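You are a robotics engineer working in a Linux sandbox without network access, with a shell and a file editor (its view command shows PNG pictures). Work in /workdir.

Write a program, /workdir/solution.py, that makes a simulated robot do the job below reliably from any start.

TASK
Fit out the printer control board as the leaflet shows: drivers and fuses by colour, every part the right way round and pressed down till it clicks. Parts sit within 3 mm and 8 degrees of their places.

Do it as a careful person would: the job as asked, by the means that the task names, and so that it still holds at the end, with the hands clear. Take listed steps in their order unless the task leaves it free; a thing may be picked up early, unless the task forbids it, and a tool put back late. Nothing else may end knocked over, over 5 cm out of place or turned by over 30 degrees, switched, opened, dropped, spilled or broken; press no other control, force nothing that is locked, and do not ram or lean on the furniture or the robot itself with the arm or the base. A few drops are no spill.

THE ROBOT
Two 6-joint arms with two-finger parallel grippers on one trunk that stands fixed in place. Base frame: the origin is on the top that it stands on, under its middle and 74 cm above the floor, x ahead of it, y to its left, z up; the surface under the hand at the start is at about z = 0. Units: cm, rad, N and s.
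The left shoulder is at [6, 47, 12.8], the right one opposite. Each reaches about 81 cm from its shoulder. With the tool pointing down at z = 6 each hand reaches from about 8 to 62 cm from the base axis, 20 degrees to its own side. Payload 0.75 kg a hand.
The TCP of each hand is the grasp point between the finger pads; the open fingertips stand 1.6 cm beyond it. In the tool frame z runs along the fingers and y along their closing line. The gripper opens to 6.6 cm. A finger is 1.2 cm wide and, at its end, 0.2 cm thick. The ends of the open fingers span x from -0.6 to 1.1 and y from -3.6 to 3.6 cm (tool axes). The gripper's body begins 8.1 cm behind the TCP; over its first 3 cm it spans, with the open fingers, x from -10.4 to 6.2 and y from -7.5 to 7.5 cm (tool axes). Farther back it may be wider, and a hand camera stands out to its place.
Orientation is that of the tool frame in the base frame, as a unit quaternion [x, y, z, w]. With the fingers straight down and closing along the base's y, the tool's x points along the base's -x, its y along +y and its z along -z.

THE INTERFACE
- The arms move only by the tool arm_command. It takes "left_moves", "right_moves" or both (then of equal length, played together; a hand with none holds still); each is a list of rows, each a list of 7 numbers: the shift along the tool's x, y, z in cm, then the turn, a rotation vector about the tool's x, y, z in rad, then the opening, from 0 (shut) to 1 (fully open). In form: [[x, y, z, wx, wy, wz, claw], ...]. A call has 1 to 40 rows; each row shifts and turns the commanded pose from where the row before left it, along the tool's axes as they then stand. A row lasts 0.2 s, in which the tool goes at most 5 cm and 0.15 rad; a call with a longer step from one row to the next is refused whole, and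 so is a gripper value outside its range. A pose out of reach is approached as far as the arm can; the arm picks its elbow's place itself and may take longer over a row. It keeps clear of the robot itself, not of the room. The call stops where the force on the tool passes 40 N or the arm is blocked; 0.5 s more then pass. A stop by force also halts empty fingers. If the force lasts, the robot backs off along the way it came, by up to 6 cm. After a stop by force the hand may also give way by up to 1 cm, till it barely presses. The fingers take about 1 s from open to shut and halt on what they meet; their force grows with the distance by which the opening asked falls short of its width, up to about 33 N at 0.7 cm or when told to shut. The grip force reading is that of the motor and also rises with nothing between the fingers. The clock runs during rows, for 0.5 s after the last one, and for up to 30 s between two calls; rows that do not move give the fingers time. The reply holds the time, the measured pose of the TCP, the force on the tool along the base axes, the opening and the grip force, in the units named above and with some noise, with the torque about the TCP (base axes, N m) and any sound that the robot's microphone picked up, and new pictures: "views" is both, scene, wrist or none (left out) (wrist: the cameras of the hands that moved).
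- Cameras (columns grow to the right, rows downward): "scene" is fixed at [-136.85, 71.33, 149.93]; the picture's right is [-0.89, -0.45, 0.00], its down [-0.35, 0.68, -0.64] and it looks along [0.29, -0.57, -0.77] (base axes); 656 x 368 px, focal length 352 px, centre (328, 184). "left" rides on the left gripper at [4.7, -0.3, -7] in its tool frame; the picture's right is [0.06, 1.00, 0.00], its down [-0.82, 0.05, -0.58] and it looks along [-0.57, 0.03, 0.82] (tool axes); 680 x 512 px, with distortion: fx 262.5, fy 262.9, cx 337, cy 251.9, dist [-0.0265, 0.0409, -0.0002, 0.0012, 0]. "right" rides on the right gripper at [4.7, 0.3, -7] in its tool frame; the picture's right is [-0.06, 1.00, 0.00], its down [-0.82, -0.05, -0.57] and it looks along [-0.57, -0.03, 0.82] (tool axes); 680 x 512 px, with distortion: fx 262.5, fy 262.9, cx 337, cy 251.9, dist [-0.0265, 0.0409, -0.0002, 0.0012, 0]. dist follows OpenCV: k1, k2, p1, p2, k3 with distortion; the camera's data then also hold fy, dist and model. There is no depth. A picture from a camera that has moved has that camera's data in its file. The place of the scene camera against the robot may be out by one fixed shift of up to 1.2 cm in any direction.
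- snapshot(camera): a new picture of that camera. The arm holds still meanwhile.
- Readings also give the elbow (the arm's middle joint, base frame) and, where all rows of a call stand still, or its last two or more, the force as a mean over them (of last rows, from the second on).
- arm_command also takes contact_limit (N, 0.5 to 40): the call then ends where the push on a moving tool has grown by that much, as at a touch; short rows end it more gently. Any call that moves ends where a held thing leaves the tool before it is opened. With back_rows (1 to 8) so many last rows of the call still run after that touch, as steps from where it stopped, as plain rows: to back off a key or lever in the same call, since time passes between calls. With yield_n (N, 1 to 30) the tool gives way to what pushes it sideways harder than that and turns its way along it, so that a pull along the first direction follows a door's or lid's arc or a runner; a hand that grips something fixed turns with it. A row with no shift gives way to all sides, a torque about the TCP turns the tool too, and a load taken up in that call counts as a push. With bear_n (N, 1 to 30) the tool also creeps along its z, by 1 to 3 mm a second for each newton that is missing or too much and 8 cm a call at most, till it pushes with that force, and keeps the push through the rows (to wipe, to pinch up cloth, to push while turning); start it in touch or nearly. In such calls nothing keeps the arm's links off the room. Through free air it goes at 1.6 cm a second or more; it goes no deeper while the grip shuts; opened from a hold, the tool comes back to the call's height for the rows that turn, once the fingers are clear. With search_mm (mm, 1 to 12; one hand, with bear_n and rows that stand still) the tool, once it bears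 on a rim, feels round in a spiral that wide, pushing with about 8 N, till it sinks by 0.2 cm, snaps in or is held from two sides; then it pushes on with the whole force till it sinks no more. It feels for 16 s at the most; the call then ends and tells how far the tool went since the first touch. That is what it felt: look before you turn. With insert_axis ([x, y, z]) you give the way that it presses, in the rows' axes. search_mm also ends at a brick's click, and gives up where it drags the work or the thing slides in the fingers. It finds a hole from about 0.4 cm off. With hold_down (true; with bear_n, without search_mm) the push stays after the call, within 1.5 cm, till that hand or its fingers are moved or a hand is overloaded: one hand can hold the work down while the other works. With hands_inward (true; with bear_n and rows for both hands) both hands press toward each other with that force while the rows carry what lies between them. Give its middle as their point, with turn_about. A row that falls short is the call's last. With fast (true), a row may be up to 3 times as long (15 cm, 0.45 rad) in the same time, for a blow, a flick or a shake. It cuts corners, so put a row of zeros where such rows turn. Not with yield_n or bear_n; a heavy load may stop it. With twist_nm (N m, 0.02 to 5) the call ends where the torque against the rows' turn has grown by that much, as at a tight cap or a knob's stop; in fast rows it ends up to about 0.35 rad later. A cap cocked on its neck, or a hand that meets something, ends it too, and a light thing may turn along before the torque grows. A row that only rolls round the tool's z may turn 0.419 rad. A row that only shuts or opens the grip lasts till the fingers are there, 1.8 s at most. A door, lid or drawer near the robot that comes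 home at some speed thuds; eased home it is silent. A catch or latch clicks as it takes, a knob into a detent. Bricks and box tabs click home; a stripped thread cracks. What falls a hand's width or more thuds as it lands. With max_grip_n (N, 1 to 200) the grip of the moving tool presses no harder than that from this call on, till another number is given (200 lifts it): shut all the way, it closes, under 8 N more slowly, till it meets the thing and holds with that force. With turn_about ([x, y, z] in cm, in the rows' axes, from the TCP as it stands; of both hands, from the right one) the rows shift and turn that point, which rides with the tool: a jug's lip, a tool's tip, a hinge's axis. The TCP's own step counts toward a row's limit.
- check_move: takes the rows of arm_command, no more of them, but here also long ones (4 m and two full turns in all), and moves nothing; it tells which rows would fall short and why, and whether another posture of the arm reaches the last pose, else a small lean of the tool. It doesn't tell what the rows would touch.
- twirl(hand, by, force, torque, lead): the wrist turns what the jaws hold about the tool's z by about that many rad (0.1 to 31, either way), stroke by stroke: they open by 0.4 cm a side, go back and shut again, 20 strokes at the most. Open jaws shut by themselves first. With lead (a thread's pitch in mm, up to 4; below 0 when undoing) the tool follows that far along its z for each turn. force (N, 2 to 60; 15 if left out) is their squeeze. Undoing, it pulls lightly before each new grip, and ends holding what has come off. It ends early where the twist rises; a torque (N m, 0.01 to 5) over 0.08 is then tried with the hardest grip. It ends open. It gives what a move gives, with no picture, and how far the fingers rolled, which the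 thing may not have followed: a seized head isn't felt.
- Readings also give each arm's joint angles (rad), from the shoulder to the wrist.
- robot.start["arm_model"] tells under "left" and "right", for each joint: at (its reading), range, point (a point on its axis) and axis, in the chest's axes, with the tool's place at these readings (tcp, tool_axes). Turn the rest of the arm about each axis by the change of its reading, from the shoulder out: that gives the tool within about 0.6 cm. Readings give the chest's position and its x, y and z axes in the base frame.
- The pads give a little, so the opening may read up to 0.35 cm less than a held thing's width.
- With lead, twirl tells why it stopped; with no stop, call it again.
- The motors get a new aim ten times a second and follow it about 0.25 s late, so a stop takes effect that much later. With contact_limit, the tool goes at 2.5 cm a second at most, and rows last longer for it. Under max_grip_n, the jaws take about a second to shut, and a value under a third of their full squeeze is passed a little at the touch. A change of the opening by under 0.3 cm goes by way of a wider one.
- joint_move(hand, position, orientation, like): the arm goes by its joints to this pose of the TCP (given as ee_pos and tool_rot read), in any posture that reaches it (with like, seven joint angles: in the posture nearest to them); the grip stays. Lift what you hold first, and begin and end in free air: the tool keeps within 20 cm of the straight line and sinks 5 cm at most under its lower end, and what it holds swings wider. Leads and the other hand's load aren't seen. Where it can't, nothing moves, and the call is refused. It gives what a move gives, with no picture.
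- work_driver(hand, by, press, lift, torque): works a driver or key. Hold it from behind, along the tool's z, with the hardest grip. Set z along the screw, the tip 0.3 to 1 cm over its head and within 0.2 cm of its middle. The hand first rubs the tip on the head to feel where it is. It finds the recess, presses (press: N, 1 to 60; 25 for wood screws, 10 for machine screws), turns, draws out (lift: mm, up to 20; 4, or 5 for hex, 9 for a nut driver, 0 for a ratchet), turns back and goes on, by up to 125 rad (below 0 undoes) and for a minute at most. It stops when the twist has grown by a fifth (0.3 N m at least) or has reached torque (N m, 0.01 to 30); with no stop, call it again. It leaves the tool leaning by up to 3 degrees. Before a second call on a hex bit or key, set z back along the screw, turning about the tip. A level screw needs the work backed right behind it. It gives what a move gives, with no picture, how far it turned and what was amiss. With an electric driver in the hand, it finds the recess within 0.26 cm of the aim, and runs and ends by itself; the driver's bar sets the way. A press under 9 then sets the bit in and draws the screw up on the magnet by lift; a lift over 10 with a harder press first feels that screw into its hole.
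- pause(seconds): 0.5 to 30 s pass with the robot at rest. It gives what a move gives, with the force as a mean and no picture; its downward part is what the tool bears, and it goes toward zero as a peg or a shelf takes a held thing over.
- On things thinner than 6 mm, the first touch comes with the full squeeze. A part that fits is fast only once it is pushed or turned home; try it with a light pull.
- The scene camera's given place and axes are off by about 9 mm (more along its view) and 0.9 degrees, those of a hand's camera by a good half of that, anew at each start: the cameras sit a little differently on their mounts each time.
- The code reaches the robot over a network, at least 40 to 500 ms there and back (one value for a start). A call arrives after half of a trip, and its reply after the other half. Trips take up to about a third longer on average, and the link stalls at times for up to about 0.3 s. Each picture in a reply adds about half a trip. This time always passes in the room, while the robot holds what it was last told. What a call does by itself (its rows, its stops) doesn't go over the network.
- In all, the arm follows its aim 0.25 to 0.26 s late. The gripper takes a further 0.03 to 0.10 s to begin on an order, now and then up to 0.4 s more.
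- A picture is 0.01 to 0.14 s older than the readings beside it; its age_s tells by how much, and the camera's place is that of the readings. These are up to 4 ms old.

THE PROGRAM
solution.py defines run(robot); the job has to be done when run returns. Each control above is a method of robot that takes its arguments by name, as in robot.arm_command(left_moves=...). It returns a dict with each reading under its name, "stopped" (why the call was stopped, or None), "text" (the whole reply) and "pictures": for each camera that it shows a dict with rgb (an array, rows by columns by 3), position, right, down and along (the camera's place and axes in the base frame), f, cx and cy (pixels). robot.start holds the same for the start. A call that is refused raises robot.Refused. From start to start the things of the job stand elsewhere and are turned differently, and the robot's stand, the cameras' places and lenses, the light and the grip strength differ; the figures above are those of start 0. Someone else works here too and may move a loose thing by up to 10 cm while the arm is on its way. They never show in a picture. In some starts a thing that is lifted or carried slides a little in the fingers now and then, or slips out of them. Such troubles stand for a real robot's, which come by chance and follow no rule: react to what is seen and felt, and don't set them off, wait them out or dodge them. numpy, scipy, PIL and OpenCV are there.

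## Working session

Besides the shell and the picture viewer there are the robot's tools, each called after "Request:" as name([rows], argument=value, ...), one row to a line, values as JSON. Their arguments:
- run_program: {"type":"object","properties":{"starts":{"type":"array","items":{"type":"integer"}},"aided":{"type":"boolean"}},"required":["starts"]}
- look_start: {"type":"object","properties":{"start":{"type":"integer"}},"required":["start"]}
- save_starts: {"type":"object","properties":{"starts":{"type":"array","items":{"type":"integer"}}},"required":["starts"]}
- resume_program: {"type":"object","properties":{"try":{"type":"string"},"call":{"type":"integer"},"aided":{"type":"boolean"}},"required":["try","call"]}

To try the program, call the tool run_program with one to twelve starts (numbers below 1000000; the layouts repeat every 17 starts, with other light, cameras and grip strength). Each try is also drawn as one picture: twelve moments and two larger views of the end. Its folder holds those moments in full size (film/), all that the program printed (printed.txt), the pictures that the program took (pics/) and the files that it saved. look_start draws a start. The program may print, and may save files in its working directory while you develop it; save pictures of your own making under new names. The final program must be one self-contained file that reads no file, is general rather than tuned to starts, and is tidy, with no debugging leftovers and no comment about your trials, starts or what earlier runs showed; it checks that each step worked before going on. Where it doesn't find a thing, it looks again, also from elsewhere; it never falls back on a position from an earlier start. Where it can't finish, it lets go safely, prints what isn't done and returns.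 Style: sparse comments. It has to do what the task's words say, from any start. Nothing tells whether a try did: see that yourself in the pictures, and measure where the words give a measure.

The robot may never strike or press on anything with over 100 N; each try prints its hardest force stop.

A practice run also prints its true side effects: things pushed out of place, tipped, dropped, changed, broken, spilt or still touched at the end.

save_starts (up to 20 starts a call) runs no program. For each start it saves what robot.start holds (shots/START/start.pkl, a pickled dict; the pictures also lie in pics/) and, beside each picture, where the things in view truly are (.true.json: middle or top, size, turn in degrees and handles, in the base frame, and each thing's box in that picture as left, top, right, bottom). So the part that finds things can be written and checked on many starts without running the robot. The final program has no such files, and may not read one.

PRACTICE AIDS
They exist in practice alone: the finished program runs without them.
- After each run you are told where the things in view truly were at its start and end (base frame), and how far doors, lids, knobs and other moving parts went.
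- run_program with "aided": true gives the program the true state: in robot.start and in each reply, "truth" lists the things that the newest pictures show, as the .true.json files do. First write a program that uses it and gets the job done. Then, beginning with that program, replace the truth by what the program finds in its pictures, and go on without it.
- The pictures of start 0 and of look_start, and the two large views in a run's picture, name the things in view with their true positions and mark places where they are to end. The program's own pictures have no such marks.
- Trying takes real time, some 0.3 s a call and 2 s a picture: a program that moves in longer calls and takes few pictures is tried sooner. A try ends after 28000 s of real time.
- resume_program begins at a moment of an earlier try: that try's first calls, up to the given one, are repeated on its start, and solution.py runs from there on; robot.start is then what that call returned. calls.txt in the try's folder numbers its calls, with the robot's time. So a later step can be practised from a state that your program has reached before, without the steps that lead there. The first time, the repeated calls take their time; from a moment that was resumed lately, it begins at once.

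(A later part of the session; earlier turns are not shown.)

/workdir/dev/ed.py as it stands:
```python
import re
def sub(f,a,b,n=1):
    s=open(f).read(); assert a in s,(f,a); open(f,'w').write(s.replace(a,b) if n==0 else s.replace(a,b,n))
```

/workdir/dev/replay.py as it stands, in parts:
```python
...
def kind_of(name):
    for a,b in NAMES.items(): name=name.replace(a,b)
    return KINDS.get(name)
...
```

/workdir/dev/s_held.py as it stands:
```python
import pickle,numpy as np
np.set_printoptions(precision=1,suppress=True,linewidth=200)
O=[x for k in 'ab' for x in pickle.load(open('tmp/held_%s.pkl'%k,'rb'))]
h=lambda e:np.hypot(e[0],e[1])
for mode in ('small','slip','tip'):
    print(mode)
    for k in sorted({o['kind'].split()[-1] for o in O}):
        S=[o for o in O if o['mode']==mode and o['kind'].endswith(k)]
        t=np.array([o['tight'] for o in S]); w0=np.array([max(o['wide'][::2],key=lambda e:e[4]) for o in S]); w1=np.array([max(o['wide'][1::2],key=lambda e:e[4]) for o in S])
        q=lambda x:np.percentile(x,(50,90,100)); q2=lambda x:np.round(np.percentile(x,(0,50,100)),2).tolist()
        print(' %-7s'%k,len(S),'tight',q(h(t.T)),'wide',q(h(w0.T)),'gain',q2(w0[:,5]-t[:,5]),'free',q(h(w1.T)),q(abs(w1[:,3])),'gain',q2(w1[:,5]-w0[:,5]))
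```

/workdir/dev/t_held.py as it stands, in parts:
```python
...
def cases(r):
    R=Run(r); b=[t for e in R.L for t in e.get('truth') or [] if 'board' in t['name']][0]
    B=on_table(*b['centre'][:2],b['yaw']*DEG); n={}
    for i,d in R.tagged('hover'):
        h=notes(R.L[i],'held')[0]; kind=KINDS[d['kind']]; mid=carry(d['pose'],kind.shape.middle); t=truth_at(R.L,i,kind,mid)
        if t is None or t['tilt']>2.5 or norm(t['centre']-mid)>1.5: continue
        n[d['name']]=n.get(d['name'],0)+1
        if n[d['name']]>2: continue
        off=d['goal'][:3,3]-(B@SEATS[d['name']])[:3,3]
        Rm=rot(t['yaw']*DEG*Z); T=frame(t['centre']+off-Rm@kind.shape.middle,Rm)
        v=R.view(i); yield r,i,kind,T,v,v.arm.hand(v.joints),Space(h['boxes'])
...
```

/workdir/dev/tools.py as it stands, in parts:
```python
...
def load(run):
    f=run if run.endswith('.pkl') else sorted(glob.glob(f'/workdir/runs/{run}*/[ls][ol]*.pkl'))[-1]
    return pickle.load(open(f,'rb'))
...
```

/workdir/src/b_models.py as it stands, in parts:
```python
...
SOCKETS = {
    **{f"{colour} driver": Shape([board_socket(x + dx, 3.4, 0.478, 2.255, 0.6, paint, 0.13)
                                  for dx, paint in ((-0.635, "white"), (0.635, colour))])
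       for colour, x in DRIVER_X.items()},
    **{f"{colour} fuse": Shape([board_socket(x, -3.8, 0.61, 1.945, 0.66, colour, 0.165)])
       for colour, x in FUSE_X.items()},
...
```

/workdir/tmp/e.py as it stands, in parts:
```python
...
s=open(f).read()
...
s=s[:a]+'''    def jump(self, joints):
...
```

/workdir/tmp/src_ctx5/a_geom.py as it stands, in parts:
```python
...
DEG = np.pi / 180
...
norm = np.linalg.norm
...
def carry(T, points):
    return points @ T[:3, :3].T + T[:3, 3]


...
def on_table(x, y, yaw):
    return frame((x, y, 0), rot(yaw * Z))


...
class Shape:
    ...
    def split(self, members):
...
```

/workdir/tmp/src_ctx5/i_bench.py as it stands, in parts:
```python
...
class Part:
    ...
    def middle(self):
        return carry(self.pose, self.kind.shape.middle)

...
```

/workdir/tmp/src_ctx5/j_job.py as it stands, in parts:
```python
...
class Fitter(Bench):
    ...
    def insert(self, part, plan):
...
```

```bash
cd /workdir; cat >> dev/replay.py <<'E'
def final_truth(L):
    last={}
    for e in L:
        for t in e.get('truth') or []:
            if kind_of(t['name']) and t['name']!='heat sink': last[kind_of(t['name']).name]=t
    return last
def true_board(R):
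    P=[(SOCKETS[k].middle[:2],np.array(t['centre'][:2])) for k,t in final_truth(R.L).items() if norm(carry(R.B,SOCKETS[k].middle)[:2]-t['centre'][:2])<0.8 and t['tilt']<3]
    a,b=map(np.array,zip(*P))
    return on_table(*least_squares(lambda x:(carry(on_table(*x),np.c_[a,0*a[:,0]])[:,:2]-b).ravel(),R.place,loss='soft_l1',f_scale=0.05).x)
E
python3 - <<'E'
import sys; sys.path.insert(0,'dev')
from ed import *
sub('dev/t_held.py',"""b=[t for e in R.L for t in e.get('truth') or [] if 'board' in t['name']][0]
    B=on_table(*b['centre'][:2],b['yaw']*DEG); n={}""","B=true_board(R); n={}")
E
(time ./py dev/t_held.py a 021_start21,021_start23) & ./py dev/t_held.py b 021_start26,021_start34; wait; ./py dev/s_held.py
```

```text
small
 driver  21 tight [0.5 1.  2.3] wide [0.7 2.8 4. ] gain [-0.33, -0.0, 0.03] free [0.6 1.6 2.5] [ 1.9  4.5 12.6] gain [-0.04, 0.01, 0.09]
 fuse    17 tight [0.6 1.2 2.6] wide [0.9 2.3 4.3] gain [-0.03, 0.0, 1.45] free [2.5 6.7 7.4] [ 4.7 15.1 17.5] gain [-0.17, 0.0, 0.28]
 plug    7 tight [0.8 1.1 1.3] wide [0.6 1.3 1.3] gain [-0.0, 0.0, 0.01] free [ 0.6  6.3 13.7] [ 1.1 14.4 31. ] gain [-0.0, -0.0, 0.14]
 radio   4 tight [1.2 1.4 1.4] wide [7.3 9.5 9.8] gain [0.14, 0.28, 0.38] free [ 3.  10.  12.9] [ 9.8 26.  32.2] gain [-0.12, -0.05, 0.06]
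 relay   3 tight [0.5 0.6 0.7] wide [0.6 0.8 0.8] gain [-0.01, -0.01, 0.03] free [0.6 0.6 0.7] [1.  2.8 3.2] gain [-0.0, 0.0, 0.02]
 sink    5 tight [0.6 0.8 0.9] wide [0.9 2.  2. ] gain [-0.01, 0.0, 0.04] free [0.9 5.7 6.1] [ 3.7 10.  10.6] gain [0.01, 0.04, 0.07]
 stick   6 tight [0.7 1.2 1.6] wide [1.4 1.7 1.9] gain [0.0, 0.0, 0.04] free [1.1 2.2 2.8] [0.9 2.4 3.5] gain [-0.03, 0.0, 0.01]
slip
 driver  21 tight [1.3 3.7 4.5] wide [0.7 1.4 3.1] gain [-0.02, 0.05, 1.39] free [0.9 2.1 3. ] [ 2.3  5.3 15.2] gain [-0.24, 0.0, 0.07]
 fuse    17 tight [3.  4.2 4.6] wide [0.9 2.6 5.9] gain [0.0, 0.35, 1.46] free [1.7 7.2 9.7] [ 3.3  7.9 13.8] gain [-0.1, 0.01, 0.51]
 plug    7 tight [0.8 5.3 5.7] wide [0.7 1.3 1.4] gain [0.0, 0.05, 1.25] free [0.7 2.1 3.2] [1.9 5.9 9.4] gain [-0.03, -0.01, 0.09]
 radio   4 tight [1.1 3.8 5. ] wide [7.3 9.3 9.5] gain [0.02, 0.25, 1.67] free [2.5 7.5 9.6] [ 6.2 21.  25.3] gain [-0.12, -0.03, 0.39]
 relay   3 tight [0.6 0.7 0.7] wide [0.6 0.6 0.6] gain [0.0, 0.05, 0.08] free [0.5 0.6 0.6] [1.  2.9 3.4] gain [0.01, 0.02, 0.03]
 sink    5 tight [0.7 1.4 1.8] wide [0.7 1.3 1.6] gain [0.01, 0.08, 0.98] free [0.9 1.4 1.7] [2.7 3.8 4.2] gain [-0.05, 0.01, 0.03]
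 stick   6 tight [1.9 2.8 2.9] wide [1.2 1.7 2. ] gain [-0.03, 0.03, 0.05] free [1.3 4.  5.2] [1.  4.4 5.5] gain [-0.19, 0.0, 0.01]
tip
 driver  21 tight [1.8 3.  3.6] wide [4.  6.9 8.5] gain [-0.08, 0.06, 0.26] free [0.6 1.9 2.9] [2.1 4.3 5.4] gain [0.06, 0.19, 0.43]
 fuse    17 tight [2.4 4.6 5.6] wide [ 5.1  8.5 11.5] gain [-0.0, 0.56, 1.96] free [ 3.5  8.1 13.9] [ 6.  16.4 23.9] gain [-0.2, 0.02, 1.14]
 plug    7 tight [3.5 6.8 7.2] wide [4.8 7.8 8.6] gain [-0.05, 0.09, 0.58] free [ 0.6  5.9 12.6] [ 1.1 21.2 48.1] gain [0.11, 0.26, 0.64]
 radio   4 tight [2.2 3.  3.3] wide [4.  5.8 6. ] gain [-0.0, 0.24, 0.31] free [ 3.1  9.9 12.2] [13.3 24.7 29.1] gain [-0.15, -0.0, 0.12]
 relay   3 tight [6.7 7.9 8.2] wide [ 7.6 11.9 13. ] gain [-0.05, 0.1, 0.2] free [ 0.5 16.9 21. ] [ 1.  60.6 75.4] gain [-0.08, -0.02, 0.48]
 sink    5 tight [1.3 1.6 1.7] wide [2.6 4.2 4.3] gain [0.01, 0.17, 0.55] free [0.7 3.6 5.1] [ 3.4  8.6 10.6] gain [-0.01, 0.1, 0.33]
 stick   6 tight [ 9.9 11.4 11.7] wide [ 6.2  8.7 10.2] gain [0.08, 0.19, 0.58] free [5.7 6.7 6.8] [ 6.7 12.3 13.8] gain [-0.25, 0.03, 0.38]
real	0m40.602s
user	0m39.850s
sys	0m0.252s
```

```bash
cd /workdir; grep -E "radio" runs/021_start23/out.txt | head -24 | cut -c1-170; echo; grep -E "brown" runs/021_start21/out.txt | tail -n +2 | head -50 | cut -c1-170
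```

```text
23 stock purple driver [34.0 7.3 1.0] 5.1; red driver [40.1 -8.5 0.4] 5.9; yellow driver [37.4 12.1 1.5] 6.8; pink driver [29.5 3.2 0.6] 4.4; heat sink [17.6 -4.4 0.9] 9.
1053 exam radio fit 0.09 d [0.7 -1.3 7.1] 29 lead 0.02 at [25.3 -1.0 2.3] t122 err [-58.4 199.4 15.0] T42 y-133
1054 exam radio fit 0.13 d [-1.0 -0.9 5.8] 9 lead 0.15 at [25.1 -0.9 2.2] t146 err [-60.0 199.7 13.8] T42 y-143
1055 exam radio fit -0.03 d [-0.5 -0.5 5.2] 173 lead 0.07 at [25.1 -0.9 2.1] t128 err [-59.5 200.2 13.1] T42 y41
1081 TROUBLE radio not found
1085 exam radio fit 0.36 d [2.0 -6.2 -6.6] 173 lead 0.01 at [30.9 34.7 -0.4] t179
1086 exam radio fit 0.28 d [4.2 -5.6 -5.5] 178 lead 0.15 at [31.1 34.7 -0.3] t36
1087 exam radio fit 0.32 d [3.9 -5.6 -5.0] 173 lead 0.05 at [31.1 34.7 -0.2] t32
1087 TROUBLE radio no grasp
1090 exam radio fit 0.42 d [-4.1 -1.6 4.9] 156 lead 0.02 at [30.7 34.6 0.3] t180
1091 exam radio fit 0.39 d [-0.2 -1.2 3.7] 169 lead 0.08 at [31.1 34.6 0.2] t155
1092 exam radio fit 0.38 d [-2.2 -0.9 2.3] 160 lead 0.11 at [30.9 34.6 0.0] t168
1092 TROUBLE radio no grasp
1095 exam radio fit 0.32 d [-2.7 3.4 -4.0] 142 lead 0.50 at [30.6 35.0 -0.4] t34
1095 TROUBLE radio no grasp
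1098 exam radio fit 0.30 d [1.4 0.6 3.3] 12 lead 0.13 at [30.8 35.0 -0.0] t25
1099 exam radio fit 0.27 d [4.2 -1.9 1.5] 138 lead 0.03 at [31.1 34.8 -0.2] t34
1100 exam radio fit 0.26 d [1.8 0.8 1.8] 12 lead 0.02 at [30.8 35.1 -0.2] t26
1100 TROUBLE radio no grasp
1103 exam radio fit 0.31 d [1.3 -0.8 0.5] 155 lead 0.15 at [30.9 35.0 -0.1] t179
1103 TROUBLE radio no grasp
1106 exam radio fit 0.44 d [-2.3 -3.8 5.2] 122 lead 0.01 at [30.7 34.6 0.4] t180
1107 exam radio fit 0.36 d [1.7 -3.9 2.8] 160 lead 0.10 at [31.1 34.6 0.1] t157
1108 exam radio fit 0.45 d [-0.4 -3.6 0.3] 21 lead 0.03 at [30.9 34.6 -0.1] t163

1335 exam brown fuse fit 1.24 d [0.6 -0.1 0.8] 2 lead 0.32 at [17.3 -23.7 0.3] t91 err [0.4 -1.5 -0.1] T90 y-150
1335 plan brown fuse right 6.59 tip [-1.2 0.0 10.1] dir [0.8 0.0 -0.6] w 1.88 2.98
1336 pre brown fuse fit 0.61 d [0.1 -1.0 -1.2] 1 err [0.5 -2.4 -1.3] T90 y-142
1341 grip brown fuse miss 0.23 width -0.09 off [-0.1 -1.0 3.3]
1342 held brown fuse fit -0.07 d [-0.2 0.8 0.7] 1 err [0.7 -2.2 -1.8] T90 y72
1343 held brown fuse fit 0.89 d [0.0 0.0 0.1] 1 err [2.8 -0.4 -0.6] T1 y-1
1343 hover brown fuse board [1.1 -0.8 -0.3]
1344 poise brown fuse miss [0.8 0.5 1.9 -0.2]
1345 poise brown fuse miss [1.0 1.3 3.6 -0.1]
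1346 poise brown fuse miss [-1.2 -0.1 2.7 0.2]
1347 down brown fuse miss [-0.6 -1.1 -3.5 -0.0]
1350 held brown fuse fit 0.56 d [-0.1 0.3 0.1] 4 err [2.5 -0.5 0.0] T7 y-1
1350 hover brown fuse board [1.2 -0.6 -0.3]
1351 poise brown fuse miss [-0.2 1.1 1.2 0.1]
1352 poise brown fuse miss [-0.3 1.3 2.1 -0.1]
1353 poise brown fuse miss [1.2 -0.4 1.6 0.1]
1354 down brown fuse miss [-0.3 -0.7 -3.5 0.1]
1357 held brown fuse fit 0.24 d [0.7 0.5 0.3] 9 err [2.9 -1.1 -0.2] T8 y-2
1357 hover brown fuse board [1.0 -0.9 -0.2]
1358 poise brown fuse miss [3.3 0.7 1.6 -0.8]
1359 poise brown fuse miss [-0.4 0.4 1.5 0.0]
1360 poise brown fuse miss [0.0 0.1 1.7 0.0]
1361 down brown fuse miss [-2.1 0.1 -4.2 0.4]
1364 held brown fuse fit 0.28 d [-0.6 -0.8 0.4] 2 err [2.7 -1.7 -0.7] T3 y-2
1364 hover brown fuse board [0.6 -0.7 0.2]
1365 poise brown fuse miss [1.7 0.2 1.8 -0.2]
1366 poise brown fuse miss [0.8 1.9 3.5 0.0]
1367 poise brown fuse miss [-0.5 -0.4 1.7 -0.0]
1368 down brown fuse miss [-0.3 -2.3 -4.4 0.3]
1371 held brown fuse fit 0.30 d [-0.1 0.4 0.1] 6 err [2.7 -1.8 -0.1] T5 y-1
1371 hover brown fuse board [0.9 -0.8 0.5]
1372 poise brown fuse miss [0.9 1.6 1.8 -0.1]
1373 poise brown fuse miss [1.4 -0.4 2.6 -0.2]
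1374 poise brown fuse miss [0.2 0.5 3.5 -0.1]
1375 down brown fuse miss [-1.0 -1.2 -3.7 0.1]
1378 held brown fuse fit 0.17 d [-0.1 0.2 0.2] 4 err [1.7 -1.3 -0.9] T4 y-1
1378 hover brown fuse board [0.7 -0.5 0.2]
1379 poise brown fuse miss [1.9 1.2 0.8 -0.2]
1380 poise brown fuse miss [0.6 0.6 2.2 0.0]
1381 poise brown fuse miss [0.4 0.1 2.0 -0.2]
1382 down brown fuse miss [0.6 -1.2 -3.8 0.1]
1384 TROUBLE brown fuse it did not go in
1391 exam brown fuse fit 1.55 d [-0.2 -1.0 -7.1] 87 lead 1.19 at [39.9 -0.1 0.1] t90 err [2.0 -2.8 -1.6] T90 y-109
1391 plan brown fuse right 7.74 tip [-2.8 0.0 8.1] dir [0.7 0.0 -0.7] w 1.88 2.98
1392 pre brown fuse fit 1.46 d [0.3 -0.6 0.6] 0 err [2.3 -3.4 -1.0] T90 y-80
1397 grip brown fuse miss 0.12 width -0.08 off [-5.1 2.1 -0.6]
1398 held brown fuse fit 1.13 d [-0.0 2.6 0.6] 2 err [2.5 -3.8 -0.7] T89 y-158
1399 held brown fuse fit 0.66 d [-0.0 0.2 -0.7] 0 err [1.8 -2.4 0.2] T1 y180
1399 hover brown fuse board [0.7 -0.7 0.8]
1400 poise brown fuse miss [0.8 -0.2 1.5 0.0]
```

```bash
cd /workdir; awk '$1<140 && $1>23' runs/021_start34/out.txt | head -90 | cut -c1-150; awk '$1>=895 && $1<=935' runs/021_start34/out.txt | cut -c1-150
```

```text
26 exam purple driver fit 0.64 d [-23.2 -10.3 -9.5] 55 lead 2.04 at [29.2 22.0 0.2] t8 err [7.8 0.7 -4.2] T0 y1
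27 exam purple driver fit 0.28 d [-23.2 -9.9 -9.1] 55 lead 1.91 at [29.2 22.0 0.2] t10 err [7.8 1.1 -3.8] T0 y1
29 exam purple driver fit -1.20 d [-21.1 -5.6 -8.9] 98 lead 0.26 at [29.4 22.4 0.2] t73 err [9.9 5.4 -3.6] T0 y41
50 TROUBLE purple driver not found
53 exam blue fuse fit 1.20 d [2.1 0.1 0.4] 13 lead 1.14 at [27.5 -15.3 1.8] t1 err [5.1 -0.0 0.7] T0 y1
53 slide blue fuse right 3.76 tip [0.0 0.0 14.1] dir [-0.0 -0.0 -1.0] w 1.88 2.58 steps 36
54 pre blue fuse fit 0.25 d [0.2 0.8 -0.1] 0 err [5.3 0.9 0.6] T0 y1
57 grip blue fuse miss 0.06 width -0.07 off [0.0 0.4 -0.8]
58 drag 0 5 0.44 [0.1 -0.3 -0.0 -0.3] 1.81
59 drag 4 3 0.27 [0.0 -0.2 -0.0 0.0] 1.81
60 drag 6 3 0.27 [0.0 -0.2 -0.0 0.0] 1.81
61 drag 8 3 0.29 [0.2 -0.2 -0.0 0.0] 1.81
62 drag 11 3 0.29 [0.1 -0.1 -0.0 0.0] 1.81
63 drag 12 3 0.31 [0.1 -0.3 -0.0 0.0] 1.81
64 drag 14 3 0.20 [0.0 -0.3 -0.0 0.0] 1.81
65 drag 16 3 0.24 [0.1 -0.2 -0.0 0.0] 1.81
66 drag 18 3 0.29 [-0.0 -0.3 0.0 0.0] 1.81
67 drag 20 3 0.25 [0.0 -0.3 0.0 0.0] 1.81
68 drag 22 3 0.26 [0.0 -0.3 -0.0 0.0] 1.81
69 drag 24 3 0.24 [0.0 -0.3 -0.0 0.0] 1.81
70 drag 26 3 0.27 [0.0 -0.3 -0.0 0.0] 1.81
71 drag 28 3 0.20 [0.0 -0.2 -0.0 0.0] 1.81
72 drag 30 3 0.26 [0.0 -0.3 -0.0 0.0] 1.81
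73 drag 32 3 0.51 [0.1 -0.5 -0.0 -0.0] 1.81
83 holder 0 [1.3 -0.6 0.2]
83 exam purple driver fit 1.62 d [0.7 0.0 1.0] 3 lead 4.95 at [29.0 21.9 0.6] t1 err [5.6 0.3 0.0] T0 y0
83 plan purple driver left 2.98 tip [0.0 0.0 7.1] dir [0.0 0.0 -1.0] w 1.54 2.64
84 pre purple driver fit 1.15 d [-0.1 -0.3 0.3] 1 err [5.5 -0.1 0.3] T0 y-0
86 grip purple driver miss 0.07 width -0.10 off [0.2 -0.1 1.2]
87 held purple driver fit 0.64 d [-0.2 -0.0 -0.0] 2 err [5.1 0.2 0.4] T0 y0
88 held purple driver fit -0.26 d [0.5 0.1 0.9] 2 err [5.6 0.9 1.5] T1 y-0
88 hover purple driver board [0.6 0.6 0.6]
89 poise purple driver miss [0.4 -1.1 2.5 0.1]
90 poise purple driver miss [0.1 0.5 4.0 -0.0]
91 down purple driver miss [-0.6 -0.1 -0.3 0.0]
92 pressed purple driver miss [-0.6 -0.1 -0.3 0.0] click True
94 check purple driver fit -1.74 d [2.0 0.7 4.0] 4 err [6.5 1.2 4.3] T0 y1
96 exam purple driver fit -0.87 d [3.9 -5.2 -10.8] 57 lead 0.76 at [33.1 -1.4 1.3] t60 err [10.4 -3.9 -6.5] T0 y-16
123 TROUBLE purple driver not found
126 exam purple driver fit -0.52 d [0.6 0.5 -0.9] 1 lead 1.25 at [32.6 -1.0 2.1] t1 err [4.5 0.4 1.0] T0 y-0
133 exam purple driver fit -0.40 d [-3.5 -1.3 9.3] 90 lead 1.63 at [32.7 -0.9 2.1] t0 err [5.5 1.2 0.6] T0 y0
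895 grip brown fuse miss 0.13 width -0.08 off [-0.8 -5.4 -1.1]
896 held brown fuse fit 0.60 d [-0.8 0.0 -0.1] 4 err [4.3 1.0 0.5] T107 y3
903 exam brown fuse fit 1.74 d [0.5 0.5 -0.9] 3 lead 0.88 at [14.4 -4.1 0.3] t90 err [3.8 0.6 -0.4] T90 y-2
903 plan brown fuse right 6.47 tip [-1.7 0.0 10.6] dir [0.7 0.0 -0.7] w 1.88 2.98
904 pre brown fuse fit 1.51 d [-0.7 -0.1 -0.4] 1 err [3.2 0.5 -0.8] T90 y-10
909 grip brown fuse miss 0.13 width -0.10 off [-0.3 -1.5 0.4]
910 held brown fuse fit 0.31 d [0.3 -0.2 0.4] 0 err [3.5 -0.1 0.5] T89 y-25
912 held brown fuse fit -0.70 d [0.0 -1.1 0.3] 5 err [3.7 0.4 -0.2] T1 y1
912 hover brown fuse board [-1.1 0.6 1.0]
913 poise brown fuse miss [-1.4 3.9 6.3 0.4]
914 poise brown fuse miss [-1.7 2.8 7.6 0.1]
915 poise brown fuse miss [-1.9 1.8 8.7 0.4]
916 down brown fuse miss [-1.9 1.4 0.8 0.4]
917 press 8 2.52 [-1.6 0.5 12.4] False
918 press 16 2.50 [-3.0 -0.2 18.2] False
919 press 23 2.47 [1.9 3.9 26.3] False
920 STOP stopped in row 3 (right hand): the force on the tool passed its limit at 52 N (the readings are from after the stop); the commanded pose is n
922 pressed brown fuse miss [-5.0 1.4 0.5 -0.2] click False
926 exam brown fuse fit 0.96 d [3.6 -12.0 -6.3] 74 lead 1.81 at [25.7 -10.3 1.8] t74 err [4.4 0.3 -0.0] T72 y178
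926 plan brown fuse right 5.22 tip [-1.9 0.0 10.6] dir [0.5 0.0 -0.9] w 1.88 2.98
928 pre brown fuse fit 1.01 d [-0.5 0.8 -0.4] 1 err [3.9 1.1 -0.4] T72 y178
933 grip brown fuse miss 0.09 width 0.05 off [-4.0 1.0 -0.4]
934 STOP stopped in row 4 (right hand): the force on the tool passed its limit at 40 N (the readings are from after the stop); the commanded pose is n
935 TROUBLE brown fuse stopped in row 4 (right hand): the force on the tool passed its limit at 40 N (the readings are from after the stop); the comma
```

```bash
cd /workdir; for s in 21 23 26 34; do echo == $s; grep -E " (down|pressed) " runs/021_start$s/out.txt | python3 -c "
import sys,re
last=None; o=''
for l in sys.stdin:
    m=re.match(r'\d+ (\w+) (.*?) miss \[(.*?)\](.*)',l)
    if not m: continue
    if m[2]!=last: o+='\n'+m[2]+': '; last=m[2]
    z=m[3].split()[2]
    o+=(' '+z) if m[1]=='down' else '>'+z+('*' if 'True' in m[4] else '')
print(o)
" | cut -c1-260; done; awk '$1>=1966 && $1<=1990' runs/021_start21/out.txt | cut -c1-150
```

```text
== 21

purple driver:  -1.6>-1.6*
red driver:  -4.6 -4.2 -3.6 -3.6 -3.3 -2.9>-3.0 -1.6>-0.6*
yellow driver:  -1.9>1.1*
pink driver:  -3.3 -4.1 -3.3 -0.1>-1.4 -1.8>-1.5
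sink purple driver:  -0.7>-0.5 -0.7>-1.2*
sink red driver:  -0.1>-0.1*
sink yellow driver:  -1.2>-0.5 -0.1>-0.4*
sink pink driver:  -2.2>-0.9 -5.4 -6.0 -4.1 -4.4 -5.3 -1.9>-0.6 -0.3>1.4 1.2>1.0 0.8>1.5 -1.3>-1.0 1.3>2.1 -0.9>1.2 -0.4>2.0
radio:  -3.1 -2.4>1.6*
brown fuse:  -3.5 -3.5 -4.2 -4.4 -3.7 -3.8 -3.0>0.1*
red fuse:  -4.5 -4.3 -3.6 0.3>3.0 -3.8 -3.3>-0.7*
blue fuse:  -2.7>0.6 -4.0 -3.1>-2.8*
wide plug:  -3.1>6.1*
narrow plug:  -6.3 -7.2 -7.2 -9.2 -6.8 -7.1 -6.7 -7.2 -5.9 -8.3 -7.4 -6.6 -7.0 -7.6 -7.9 -8.6 -9.6 -7.0 -7.2 -7.9 -6.8 -9.0 -8.7 -8.1 -6.9 -6.9 -5.7 -10.4 -8.0 -8.3 -7.0 -8.3 -7.2 -9.6 -4.5>-7.2*
relay:  -3.7>6.9 -2.3>-1.5 -0.2>-3.2 -0.9>-3.9 -0.7>-3.4 -2.5>-4.0 -1.4>-5.5 -3.2>-2.6 -1.1>-0.4
stick:  -9.5 -7.4>-1.2*
== 23

purple driver:  -1.9>-0.8*
red driver:  -1.2>-1.2
yellow driver:  -1.5>-2.1 -2.6>-1.7 -1.4>-1.4
pink driver:  -2.2>-2.6 -1.9>-2.1 -2.1>-2.4 -5.2 -6.0 -2.2>-2.1 -4.6 -4.1 -3.9 -4.5 -5.1 -4.7 -2.8>-3.6 -3.1 -3.5 -5.2 -5.9 -4.8 -2.6>-1.0
sink purple driver:  0.5>0.3*
sink red driver:  -0.0>4.3 -0.7>-0.6*
sink yellow driver:  -0.2>0.6* -1.2>10.7 -1.5>-1.1*
sink pink driver:  1.4>0.2*
brown fuse:  -2.1>-1.9*
red fuse:  -4.4 -4.0 -3.7 -1.6>0.8*
wide plug:  -5.1 -4.9>-2.9 -4.8>-2.4 -4.8>-2.5 -2.8>-1.6 -8.7 -6.9 -7.6 -9.4 -8.3 -8.7 -7.1 -5.7 -4.6>0.7*
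relay:  -2.0>13.8
stick:  -7.8>2.0*
== 26

purple driver:  -0.8>0.4*
red driver:  -1.1>-1.0*
yellow driver:  -0.7>-0.6
pink driver:  -2.1>-2.4 -1.5>-1.1
sink purple driver:  -0.4>-1.6*
sink red driver:  0.7>-0.3*
sink yellow driver:  -2.6>-4.9*
sink pink driver:  -1.0>-6.5* -1.2>-1.9*
radio:  -2.1>1.9*
brown fuse:  -2.9>-0.3*
red fuse:  -4.5 -0.4>-0.5*
blue fuse:  -3.6 -3.2>-3.6 -3.7 -4.1 -3.6 -2.5>-1.9 -4.5 -4.8 -5.4 -2.4>-1.3*
wide plug:  -6.7 -7.3 -7.0 -7.5 -8.3 -7.2 -6.9 -7.9 -8.6 -8.0 -8.3 -8.5 -7.4 -8.1 -8.7 -11.1 -8.2 -8.4 -6.9 -8.0 -10.1 -10.4 -8.1 -7.5 -6.6 -7.8 -9.0 -9.0 -10.0 -8.4 -6.4 -7.6 -9.7 -6.8 -10.0 -7.4 -4.1>-4.2*
narrow plug:  -7.1 -7.6 -7.4 -9.3 -6.9 -7.7 -6.4 -6.1 -7.6 -8.5 -10.2 -7.1 -5.5 -6.2 -7.2 -9.0 -8.9 -9.1 -6.6 -6.3 -7.4 -8.9 -10.8 -7.4 -5.7 -8.5 -6.3 -10.4 -5.0 -9.6 -6.2 -7.9 -6.9 -9.4 -11.0 -7.9 -5.2 -7.6 -6.4 -11.0 -4.8>-4.9*
relay:  -4.2>0.2*
stick:  -6.7>1.6*
== 34

purple driver:  -0.3>-0.3*
red driver:  -4.7 -4.4 -4.8 -6.2 -5.2 -5.0 -1.6>-1.5*
yellow driver:  -1.2>-1.2*
pink driver:  -1.1>-0.9*
sink purple driver:  0.1>0.1*
sink red driver:  0.1>0.7*
sink yellow driver:  -1.3>0.3*
sink pink driver:  -1.2>-1.0*
radio:  -2.4>1.7*
brown fuse:  0.8>0.5 -3.0>-0.1*
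red fuse:  -2.9>-1.2*
blue fuse:  -2.0>-1.9*
wide plug:  -5.8 -5.6 -6.0 -6.6 -6.0 -6.2 -3.1>2.2*
narrow plug:  -4.4>1.5* -16.2 -19.7 -17.3
relay:  -4.5 -3.5>-2.4*
stick:  -8.2 -8.9 -9.4 -9.7 -9.5 -9.5 -7.6>-1.5*
1968 grip narrow plug miss 0.07 width -0.09 off [-1.6 0.4 2.5]
1969 held narrow plug fit 1.40 d [0.0 2.1 1.8] 2 err [-0.8 -1.5 -0.6] T1 y0
1970 held narrow plug fit -0.13 d [-1.0 -0.1 1.7] 3 err [2.0 -2.6 -1.0] T1 y-1
1970 hover narrow plug board [0.2 0.0 -0.4]
1971 poise narrow plug miss [1.0 2.0 2.6 -0.6]
1972 poise narrow plug miss [0.5 -0.4 3.1 -0.0]
1973 poise narrow plug miss [0.5 -0.5 3.3 0.1]
1974 down narrow plug miss [0.5 -1.0 -6.3 -0.0]
1977 held narrow plug fit 0.19 d [-0.6 0.1 1.8] 2 err [0.9 -3.0 1.4] T2 y-1
1977 hover narrow plug board [0.2 0.2 -0.2]
1978 poise narrow plug miss [0.8 1.6 1.5 0.0]
1979 poise narrow plug miss [0.7 0.4 2.4 -0.2]
1980 poise narrow plug miss [0.7 -0.2 3.0 0.0]
1981 down narrow plug miss [0.7 -0.4 -7.2 0.1]
1984 held narrow plug fit -0.00 d [-0.3 0.0 0.9] 1 err [1.0 -2.1 2.3] T1 y-1
1984 hover narrow plug board [0.3 0.4 0.0]
1985 poise narrow plug miss [0.4 1.4 0.6 0.0]
1986 poise narrow plug miss [-0.1 1.1 0.6 0.2]
1987 poise narrow plug miss [1.0 -0.6 1.8 -0.1]
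1988 down narrow plug miss [0.8 -1.2 -7.2 -0.3]
```

```bash
cd /workdir; for s in 21 23 26 34; do echo == $s; grep -E " (down|press|pressed) " runs/021_start$s/out.txt | python3 -c "
import sys,re,pickle,numpy as np
L=pickle.load(open('runs/021_start$s/slim.pkl','rb'))
def z(i):
    e=L[i]; side='left' if 'left_moves' in e['args'] or e['args'].get('hand')=='left' else 'right'
    return np.array(e[side+'_ee_pos']),e[side+'_force'][2],e.get('heard')
for l in sys.stdin:
    w=l.split()
    if w[1]=='down': d=l; i0=int(w[0])
    if w[1]=='pressed' and re.search('fuse|plug|stick|relay|radio',l):
        p0=z(i0)[0]; m=re.search(r'\[(.*?)\]',d)[1].split()
        print(i0,w[2][:5],m[2],'| poise F%.0f |'%z(i0-1)[1],' '.join('(%.1f h%.1f F%.0f%s)'%((z(i)[0]-p0)[2]*10,np.linalg.norm((z(i)[0]-p0)[:2])*10,z(i)[1],' '+str(z(i)[2]) if z(i)[2] else '') for i in range(i0,int(w[0])+1)))
" | cut -c1-200; done
```

```text
== 21
1326 radio -2.4 | poise F1 | (0.0 h0.0 F5) (-0.1 h0.2 F3) (-4.2 h0.6 F7 snap) (-4.0 h0.7 F-7)
1403 brown -3.0 | poise F4 | (0.0 h0.0 F7) (0.0 h0.2 F4) (-2.7 h0.9 F6 snap) (-2.5 h0.9 F-6)
1527 red 0.3 | poise F3 | (0.0 h0.0 F5) (-0.2 h0.7 F7) (-0.3 h1.3 F11) (-0.8 h2.7 F17) (-3.0 h4.0 F20) (-1.6 h4.4 F-1)
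1552 red -3.3 | poise F6 | (0.0 h0.0 F10) (-0.2 h0.3 F-0) (-2.1 h1.1 F11 snap) (-1.9 h0.7 F-9)
1589 blue -2.7 | poise F2 | (0.0 h0.0 F8) (0.0 h1.1 F6) (0.0 h3.2 F10) (-2.0 h5.8 F13) (-2.0 h5.6 F14) (-1.1 h7.7 F-7)
1616 blue -3.1 | poise F2 | (0.0 h0.0 F8) (-0.3 h0.1 F5) (-4.2 h0.5 F11 snap) (-0.4 h0.9 F-4)
1675 wide -3.1 | poise F1 | (0.0 h0.0 F3) (-3.7 h2.5 F0) (-4.6 h2.2 F11) (-5.2 h2.0 F18) (-10.0 h1.5 F19 snap) (-9.5 h1.5 F-10)
2279 narro -4.5 | poise F6 | (0.0 h0.0 F7 snap) (2.7 h0.7 F-12)
2309 relay -3.7 | poise F2 | (0.0 h0.0 F6) (1.8 h5.3 F2) (-1.3 h13.5 F0) (-7.7 h22.5 F2) (-16.7 h34.0 F2) (-12.2 h36.6 F-6)
2373 relay -2.3 | poise F3 | (0.0 h0.0 F4) (1.2 h4.0 F0) (0.3 h7.0 F4) (-6.4 h11.8 F4) (-7.3 h13.8 F14) (-1.4 h14.5 F-5)
2403 relay -0.2 | poise F2 | (0.0 h0.0 F4) (0.4 h1.1 F-2) (0.7 h1.5 F7) (0.9 h1.7 F14) (0.5 h2.7 F17) (4.8 h4.3 F-6)
2413 relay -0.9 | poise F2 | (0.0 h0.0 F3) (-0.4 h1.5 F-2) (-0.3 h3.4 F5) (0.3 h4.3 F12) (0.5 h5.0 F15) (4.7 h6.5 F-7)
2424 relay -0.7 | poise F4 | (0.0 h0.0 F4) (0.0 h1.7 F1) (0.3 h3.1 F5) (0.6 h4.5 F11) (-0.2 h6.5 F14) (4.1 h9.3 F-7)
2436 relay -2.5 | poise F2 | (0.0 h0.0 F4) (-2.4 h4.4 F-3) (-1.9 h6.6 F5) (-1.8 h9.0 F11) (-1.5 h10.0 F17) (3.0 h11.7 F-6)
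2447 relay -1.4 | poise F2 | (0.0 h0.0 F3) (-0.6 h2.8 F-1) (-0.4 h4.9 F7) (-0.3 h6.7 F11) (-0.2 h8.7 F16) (5.2 h10.9 F-5)
2459 relay -3.2 | poise F1 | (0.0 h0.0 F3) (-2.1 h3.1 F-2) (-2.5 h5.3 F5) (-2.1 h7.6 F11) (-2.3 h8.8 F15) (0.6 h12.2 F-6)
2485 relay -1.1 | poise F0 | (0.0 h0.0 F3) (-4.4 h3.3 F-4) (-4.6 h4.2 F8) (-4.1 h5.0 F15) (-3.7 h5.8 F19) (1.1 h8.2 F-6)
2515 stick -7.4 | poise F4 | (0.0 h0.0 F8) (-0.2 h0.4 F5) (-1.5 h1.3 F10) (-4.5 h1.6 F13) (-6.2 h2.1 F20 snap) (-6.1 h1.8 F-11)
== 23
1143 brown -2.1 | poise F4 | (0.0 h0.0 F7 snap) (-0.1 h0.1 F-2)
1422 red -1.6 | poise F3 | (0.0 h0.0 F6) (-2.3 h1.2 F8 snap) (-2.2 h1.2 F-4)
1562 wide -4.9 | poise F3 | (0.0 h0.0 F10) (-0.4 h0.4 F4) (-0.8 h0.8 F9) (-1.3 h1.7 F12) (-2.0 h2.3 F16) (-2.0 h2.4 F-5)
1574 wide -4.8 | poise F3 | (0.0 h0.0 F6) (-0.3 h0.4 F5) (-0.8 h1.2 F11) (-2.6 h4.0 F14) (-3.1 h4.9 F21) (-2.2 h5.2 F-4)
1584 wide -4.8 | poise F3 | (0.0 h0.0 F4) (-0.8 h1.2 F3) (-1.3 h1.7 F10) (-2.2 h2.4 F14) (-2.8 h2.7 F20) (-2.3 h2.4 F-1)
1596 wide -2.8 | poise F2 | (0.0 h0.0 F3) (-1.0 h1.1 F4) (-1.3 h2.4 F10) (-1.4 h3.5 F15) (-1.6 h4.3 F20) (-1.1 h4.6 F-4)
1689 wide -4.6 | poise F2 | (0.0 h0.0 F4) (-1.2 h0.8 F6) (-1.9 h1.3 F13) (-4.9 h1.3 F16 snap) (-5.2 h1.3 F-3)
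1850 relay -2.0 | poise F3 | (0.0 h0.0 F4) (-1.4 h4.7 F6) (-2.2 h6.8 F15) (-7.7 h13.8 F17) (-14.3 h19.7 F22) (-14.4 h29.1 F-8)
1873 stick -7.8 | poise F1 | (0.0 h0.0 F4) (-3.5 h1.8 F6) (-6.1 h2.6 F14) (-9.9 h3.4 F17 snap) (-9.9 h3.3 F0)
== 26
1008 radio -2.1 | poise F1 | (0.0 h0.0 F7) (-0.7 h0.3 F7) (-4.4 h0.4 F10 snap) (-3.9 h0.5 F-5)
1040 brown -2.9 | poise F5 | (0.0 h0.0 F11) (-2.6 h0.5 F6 snap) (-2.6 h0.4 F1)
1343 red -0.4 | poise F8 | (0.0 h0.0 F10 snap) (-0.1 h0.6 F-4)
1373 blue -3.2 | poise F2 | (0.0 h0.0 F12) (-0.1 h0.5 F13) (0.0 h0.6 F18) (-0.2 h0.4 F24) (-0.5 h0.3 F25) (0.2 h0.4 F5)
1406 blue -2.5 | poise F2 | (0.0 h0.0 F9) (-0.3 h0.7 F12) (-0.6 h1.0 F16) (-0.9 h0.9 F21) (-1.2 h1.5 F25) (-0.1 h0.6 F-1)
1475 blue -2.4 | poise F5 | (0.0 h0.0 F8) (-1.7 h0.5 F10 snap) (-1.2 h0.9 F-4)
1805 wide -4.1 | poise F8 | (0.0 h0.0 F11 snap) (0.1 h0.3 F-4)
2186 narro -4.8 | poise F8 | (0.0 h0.0 F12 snap) (0.1 h0.4 F2)
2244 relay -4.2 | poise F3 | (0.0 h0.0 F9) (-2.7 h0.9 F6) (-4.3 h1.1 F21 snap) (-4.2 h1.4 F8)
2265 stick -6.7 | poise F1 | (0.0 h0.0 F1) (-3.1 h0.6 F3) (-8.7 h1.1 F10 snap) (-8.6 h1.4 F-8)
== 34
877 radio -2.4 | poise F3 | (0.0 h0.0 F7) (-4.1 h0.2 F11 snap) (-4.1 h0.4 F5)
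916 brown 0.8 | poise F6 | (0.0 h0.0 F8) (-0.5 h1.0 F12) (-0.8 h1.3 F18) (-1.2 h1.6 F26) (-0.5 h1.7 F2) (-0.2 h2.3 F-3) (-0.1 h2.8 F-5)
961 brown -3.0 | poise F2 | (0.0 h0.0 F10) (-0.9 h0.4 F8) (-2.9 h0.6 F14 snap) (-2.8 h0.7 F2)
993 red -2.9 | poise F4 | (0.0 h0.0 F7) (-1.7 h0.4 F9 snap) (-1.7 h0.4 F4)
1037 blue -2.0 | poise F5 | (0.0 h0.0 F9 snap) (-0.1 h0.2 F6)
1361 wide -3.1 | poise F3 | (0.0 h0.0 F7) (-5.2 h0.9 F12 snap) (-5.2 h1.2 F3)
1509 narro -4.4 | poise F3 | (0.0 h0.0 F6) (-5.8 h1.9 F10 snap) (-6.0 h2.3 F5)
1677 relay -3.5 | poise F5 | (0.0 h0.0 F11) (-1.1 h0.8 F21 snap) (-0.8 h1.9 F9)
1752 stick -7.6 | poise F2 | (0.0 h0.0 F2) (-2.4 h0.2 F8) (-6.1 h0.6 F15 snap) (-6.1 h0.5 F-7)
```

```bash
cd /workdir; cat dev/t_survey.py; cat > tmp/q.py <<'E'
import pickle,numpy as np
O=[x for k in 'ab' for x in pickle.load(open('tmp/exam_%s.pkl'%k,'rb'))]
for o in O:
    if o['kind'] in('radio','card') or o['v']=='far' and o['fit']>0.3 or o['v']=='ok' and (o['fit']<0.3 or o['agree']<0.7 or o['rough']>1.9): print(o['run'][-2:],o['i'],o['kind'],o['v'],'fit %.2f agree %.2f rough %.2f score %.1f lead %.1f'%(o['fit'],o['agree'],o['rough'],o['score'],o['lead']),o['z'])
E
./py tmp/q.py
```

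```text
from t_close import *
np.set_printoptions(precision=1,suppress=True)
FIXED=[TABLE,(np.eye(4),(-9,-6.5,0),(5.5,6.5,40),'mirror'),(np.eye(4),(-8,37,0),(16,57,2),'black'),(np.eye(4),(-8,-57,0),(16,-37,2),'black')]
for n in map(int,sys.argv[1].split(',')):
    arms,vs,place,T=survey(n); B=on_table(*place); t0=time.process_time()
    c=Chart(vs,.6); H=c.holders(); Lf=c.leaflets()
    off=np.mean([H[t['name'][0]=='f'][:3,3]-t['centre'] for t in T if t['name'] in('driver holder','fuse holder')],0)*(1,1,0)
    bs=FIXED+Lf+[b for s in [PLATE,CAPACITORS,*CHIPS,*SOCKETS.values()] for b in s.placed(B)]+[b for k in H for b in HOLDERS[k].placed(H[k])]
    sp=Space(bs); c2=Chart(vs,1+1.3*footprint(PLATE.placed(B),0)+.6*footprint([b for k in H for b in HOLDERS[k].placed(H[k])],0)); ok=~footprint(FIXED[1:]+Lf,.5)&(GRID[...,0]<57)&(GRID[...,1]>-50)&(GRID[...,1]<37); out=''; cnt=0
    tl=[t for t in T if 'leaflet' in t['name']][0]
    for kind in KINDS.values():
        if kind.name in('card','stick') or (sys.argv[2:] and kind.name not in sys.argv[2:]): continue
        tr=[np.array(t['centre'])+off for t in T if kind_of(t['name']) is kind]; F=[]
        for r,p in enumerate(c2.spots(kind.colour,bs,ok)[:14]):
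            v=best_views(vs,p,3)
            if v: f=recognise(v,kind,p,sp,False); f.r=r; F.append(f); cnt+=1
        good=[max([f for f in F if norm((f.middle-p)[:2])<1.1],key=lambda f:f.score,default=None) for p in tr]
        others=[np.array(t['centre'])+off for t in T if kind_of(t['name'])]
        bad=max([f for f in F if all(norm((f.middle-p)[:2])>2 for p in others)],key=lambda f:f.score,default=None)
        for g,p in zip(good,tr):
            if g is None: out+='\n  MISS %s %s'%(kind.name,p)
            elif g.fit<.6 or g.r>5 or(bad and bad.score>.5*g.score): out+='\n  %s r%d s%.1f f%.2f %s'%(kind.name,g.r,g.score,g.fit,p)+(' vs s%.1f f%.2f %s'%(bad.score,bad.fit,bad.middle) if bad and bad.score>.5*g.score else '')
    print(n,[round(heading(H[k])/DEG) for k in(0,1)],off,'%.0fs'%(time.process_time()-t0),cnt,[(b[0][0,3].round(1).item(),round(b[1][1]),round(b[2][1])) for b in Lf],round(tl['centre'][0]-tl['size'][1]/2,1),tl['centre'][1],out,flush=True)
21 1309 radio ok fit 0.55 agree 0.98 rough 0.60 score 2.5 lead 3.7 0.8
21 1333 radio ok fit 0.65 agree 0.98 rough 0.95 score 3.0 lead 1.1 2.2
21 1423 brown fuse far fit 0.63 agree 0.87 rough 0.78 score 0.5 lead 0.1 2.5
21 1424 brown fuse far fit 0.48 agree 0.86 rough 0.46 score 0.3 lead 0.2 2.5
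21 1463 brown fuse far fit 0.77 agree 0.85 rough 0.23 score 0.6 lead 0.0 2.5
21 1464 brown fuse far fit 0.38 agree 0.88 rough 0.62 score 0.3 lead 0.2 2.5
21 1716 wide plug far fit 0.40 agree 0.66 rough 1.59 score 2.4 lead 0.1 2.7
21 1961 narrow plug far fit 1.06 agree 0.75 rough 1.27 score 4.7 lead 0.1 1.2
21 1962 narrow plug far fit 1.09 agree 0.83 rough 1.23 score 4.5 lead 0.0 1.2
21 2473 relay far fit 1.74 agree 0.97 rough 1.15 score 10.9 lead 1.1 2.1
21 2524 card ok fit 0.14 agree 0.81 rough 1.26 score 0.4 lead 1.9 2.2
21 2553 card ok fit 0.33 agree 0.87 rough 1.06 score 1.0 lead 1.5 2.2
21 2554 card ok fit 0.20 agree 0.90 rough 1.37 score 0.7 lead 3.4 2.2
23 1054 radio far fit 0.42 agree 0.87 rough 1.01 score 1.4 lead 0.1 0.8
23 1085 radio far fit 0.40 agree 0.67 rough 1.91 score 1.5 lead 0.1 0.8
23 1086 radio far fit 0.38 agree 0.13 rough 2.33 score 1.6 lead 0.2 0.8
23 1090 radio far fit 0.56 agree 0.31 rough 2.03 score 2.1 lead 0.1 0.8
23 1091 radio far fit 0.50 agree 0.37 rough 2.01 score 1.9 lead 0.1 0.8
23 1095 radio far fit 0.45 agree 0.20 rough 2.21 score 1.8 lead 0.3 0.8
23 1099 radio far fit 0.33 agree 0.37 rough 2.10 score 1.2 lead 0.0 0.8
23 1148 brown fuse ok fit 0.28 agree 0.91 rough 1.11 score 0.6 lead 0.8 2.5
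23 1164 brown fuse far fit 0.52 agree 0.73 rough 1.00 score 0.7 lead 0.2 2.5
23 1391 red fuse ok fit 1.83 agree 0.64 rough 1.07 score 6.2 lead 2.2 0.3
23 1881 card ok fit 0.52 agree 0.98 rough 0.54 score 1.3 lead 0.7 2.2
23 1882 card ok fit 0.50 agree 0.98 rough 0.71 score 1.5 lead 2.4 2.2
23 1889 card ok fit 0.35 agree 0.98 rough 0.56 score 1.0 lead 1.0 2.2
23 1890 card ok fit 0.46 agree 0.98 rough 0.75 score 1.3 lead 2.0 2.2
23 1931 card ok fit -0.08 agree 0.88 rough 0.87 score -0.2 lead 0.9 2.2
26 996 radio ok fit 0.73 agree 0.93 rough 1.00 score 3.4 lead 4.4 0.8
26 1015 radio ok fit 0.90 agree 0.96 rough 0.72 score 4.1 lead 0.6 2.2
26 1016 radio ok fit 1.09 agree 0.98 rough 0.74 score 4.8 lead 1.5 2.2
26 1084 brown fuse far fit 0.51 agree 0.88 rough 1.50 score 0.9 lead 0.4 2.5
26 1145 brown fuse far fit 0.49 agree 0.56 rough 1.63 score 1.4 lead 0.7 2.5
26 1278 red fuse ok fit 1.80 agree 0.62 rough 1.02 score 5.7 lead 0.7 0.3
26 1813 narrow plug far fit 1.20 agree 0.82 rough 0.91 score 4.6 lead 0.1 1.2
26 1815 narrow plug far fit 1.16 agree 0.84 rough 1.02 score 4.7 lead 0.1 1.2
26 2272 card ok fit 0.52 agree 0.98 rough 0.74 score 1.8 lead 2.3 2.2
26 2273 card ok fit 0.46 agree 0.98 rough 0.73 score 1.3 lead 2.7 2.2
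26 2278 card ok fit 0.46 agree 0.98 rough 0.52 score 1.4 lead 0.9 2.2
26 2279 card ok fit 0.53 agree 0.99 rough 0.70 score 1.7 lead 2.7 2.2
34 865 radio ok fit 1.01 agree 0.94 rough 0.64 score 4.5 lead 1.7 0.8
34 1003 red fuse ok fit 0.28 agree 0.95 rough 1.25 score 0.5 lead 0.7 2.4
34 1406 wide plug far fit 0.68 agree 0.77 rough 1.22 score 3.3 lead 0.0 2.7
34 1407 wide plug far fit 0.75 agree 0.75 rough 1.27 score 4.2 lead 0.0 2.7
34 1416 wide plug far fit 0.70 agree 0.78 rough 1.35 score 3.7 lead 0.1 2.7
34 1417 wide plug far fit 0.62 agree 0.72 rough 1.30 score 3.4 lead 0.0 2.7
34 1496 narrow plug far fit 1.06 agree 0.87 rough 1.01 score 4.7 lead 0.5 1.2
34 1548 narrow plug far fit 1.02 agree 0.87 rough 1.02 score 4.0 lead 0.0 2.7
34 1553 narrow plug far fit 1.06 agree 0.82 rough 1.13 score 5.0 lead 0.2 2.7
34 1626 narrow plug far fit 0.96 agree 0.88 rough 1.10 score 3.1 lead 0.0 2.7
34 1627 narrow plug far fit 0.79 agree 0.85 rough 1.16 score 2.8 lead 0.0 2.7
34 1759 card ok fit 0.09 agree 0.97 rough 0.87 score 0.3 lead 1.2 2.2
34 1765 card ok fit 0.15 agree 0.97 rough 0.97 score 0.5 lead 1.2 2.2
34 1790 card ok fit 0.74 agree 0.97 rough 0.39 score 1.9 lead 1.0 2.2
34 1834 card ok fit 0.47 agree 0.98 rough 0.67 score 1.3 lead 1.6 2.2
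```

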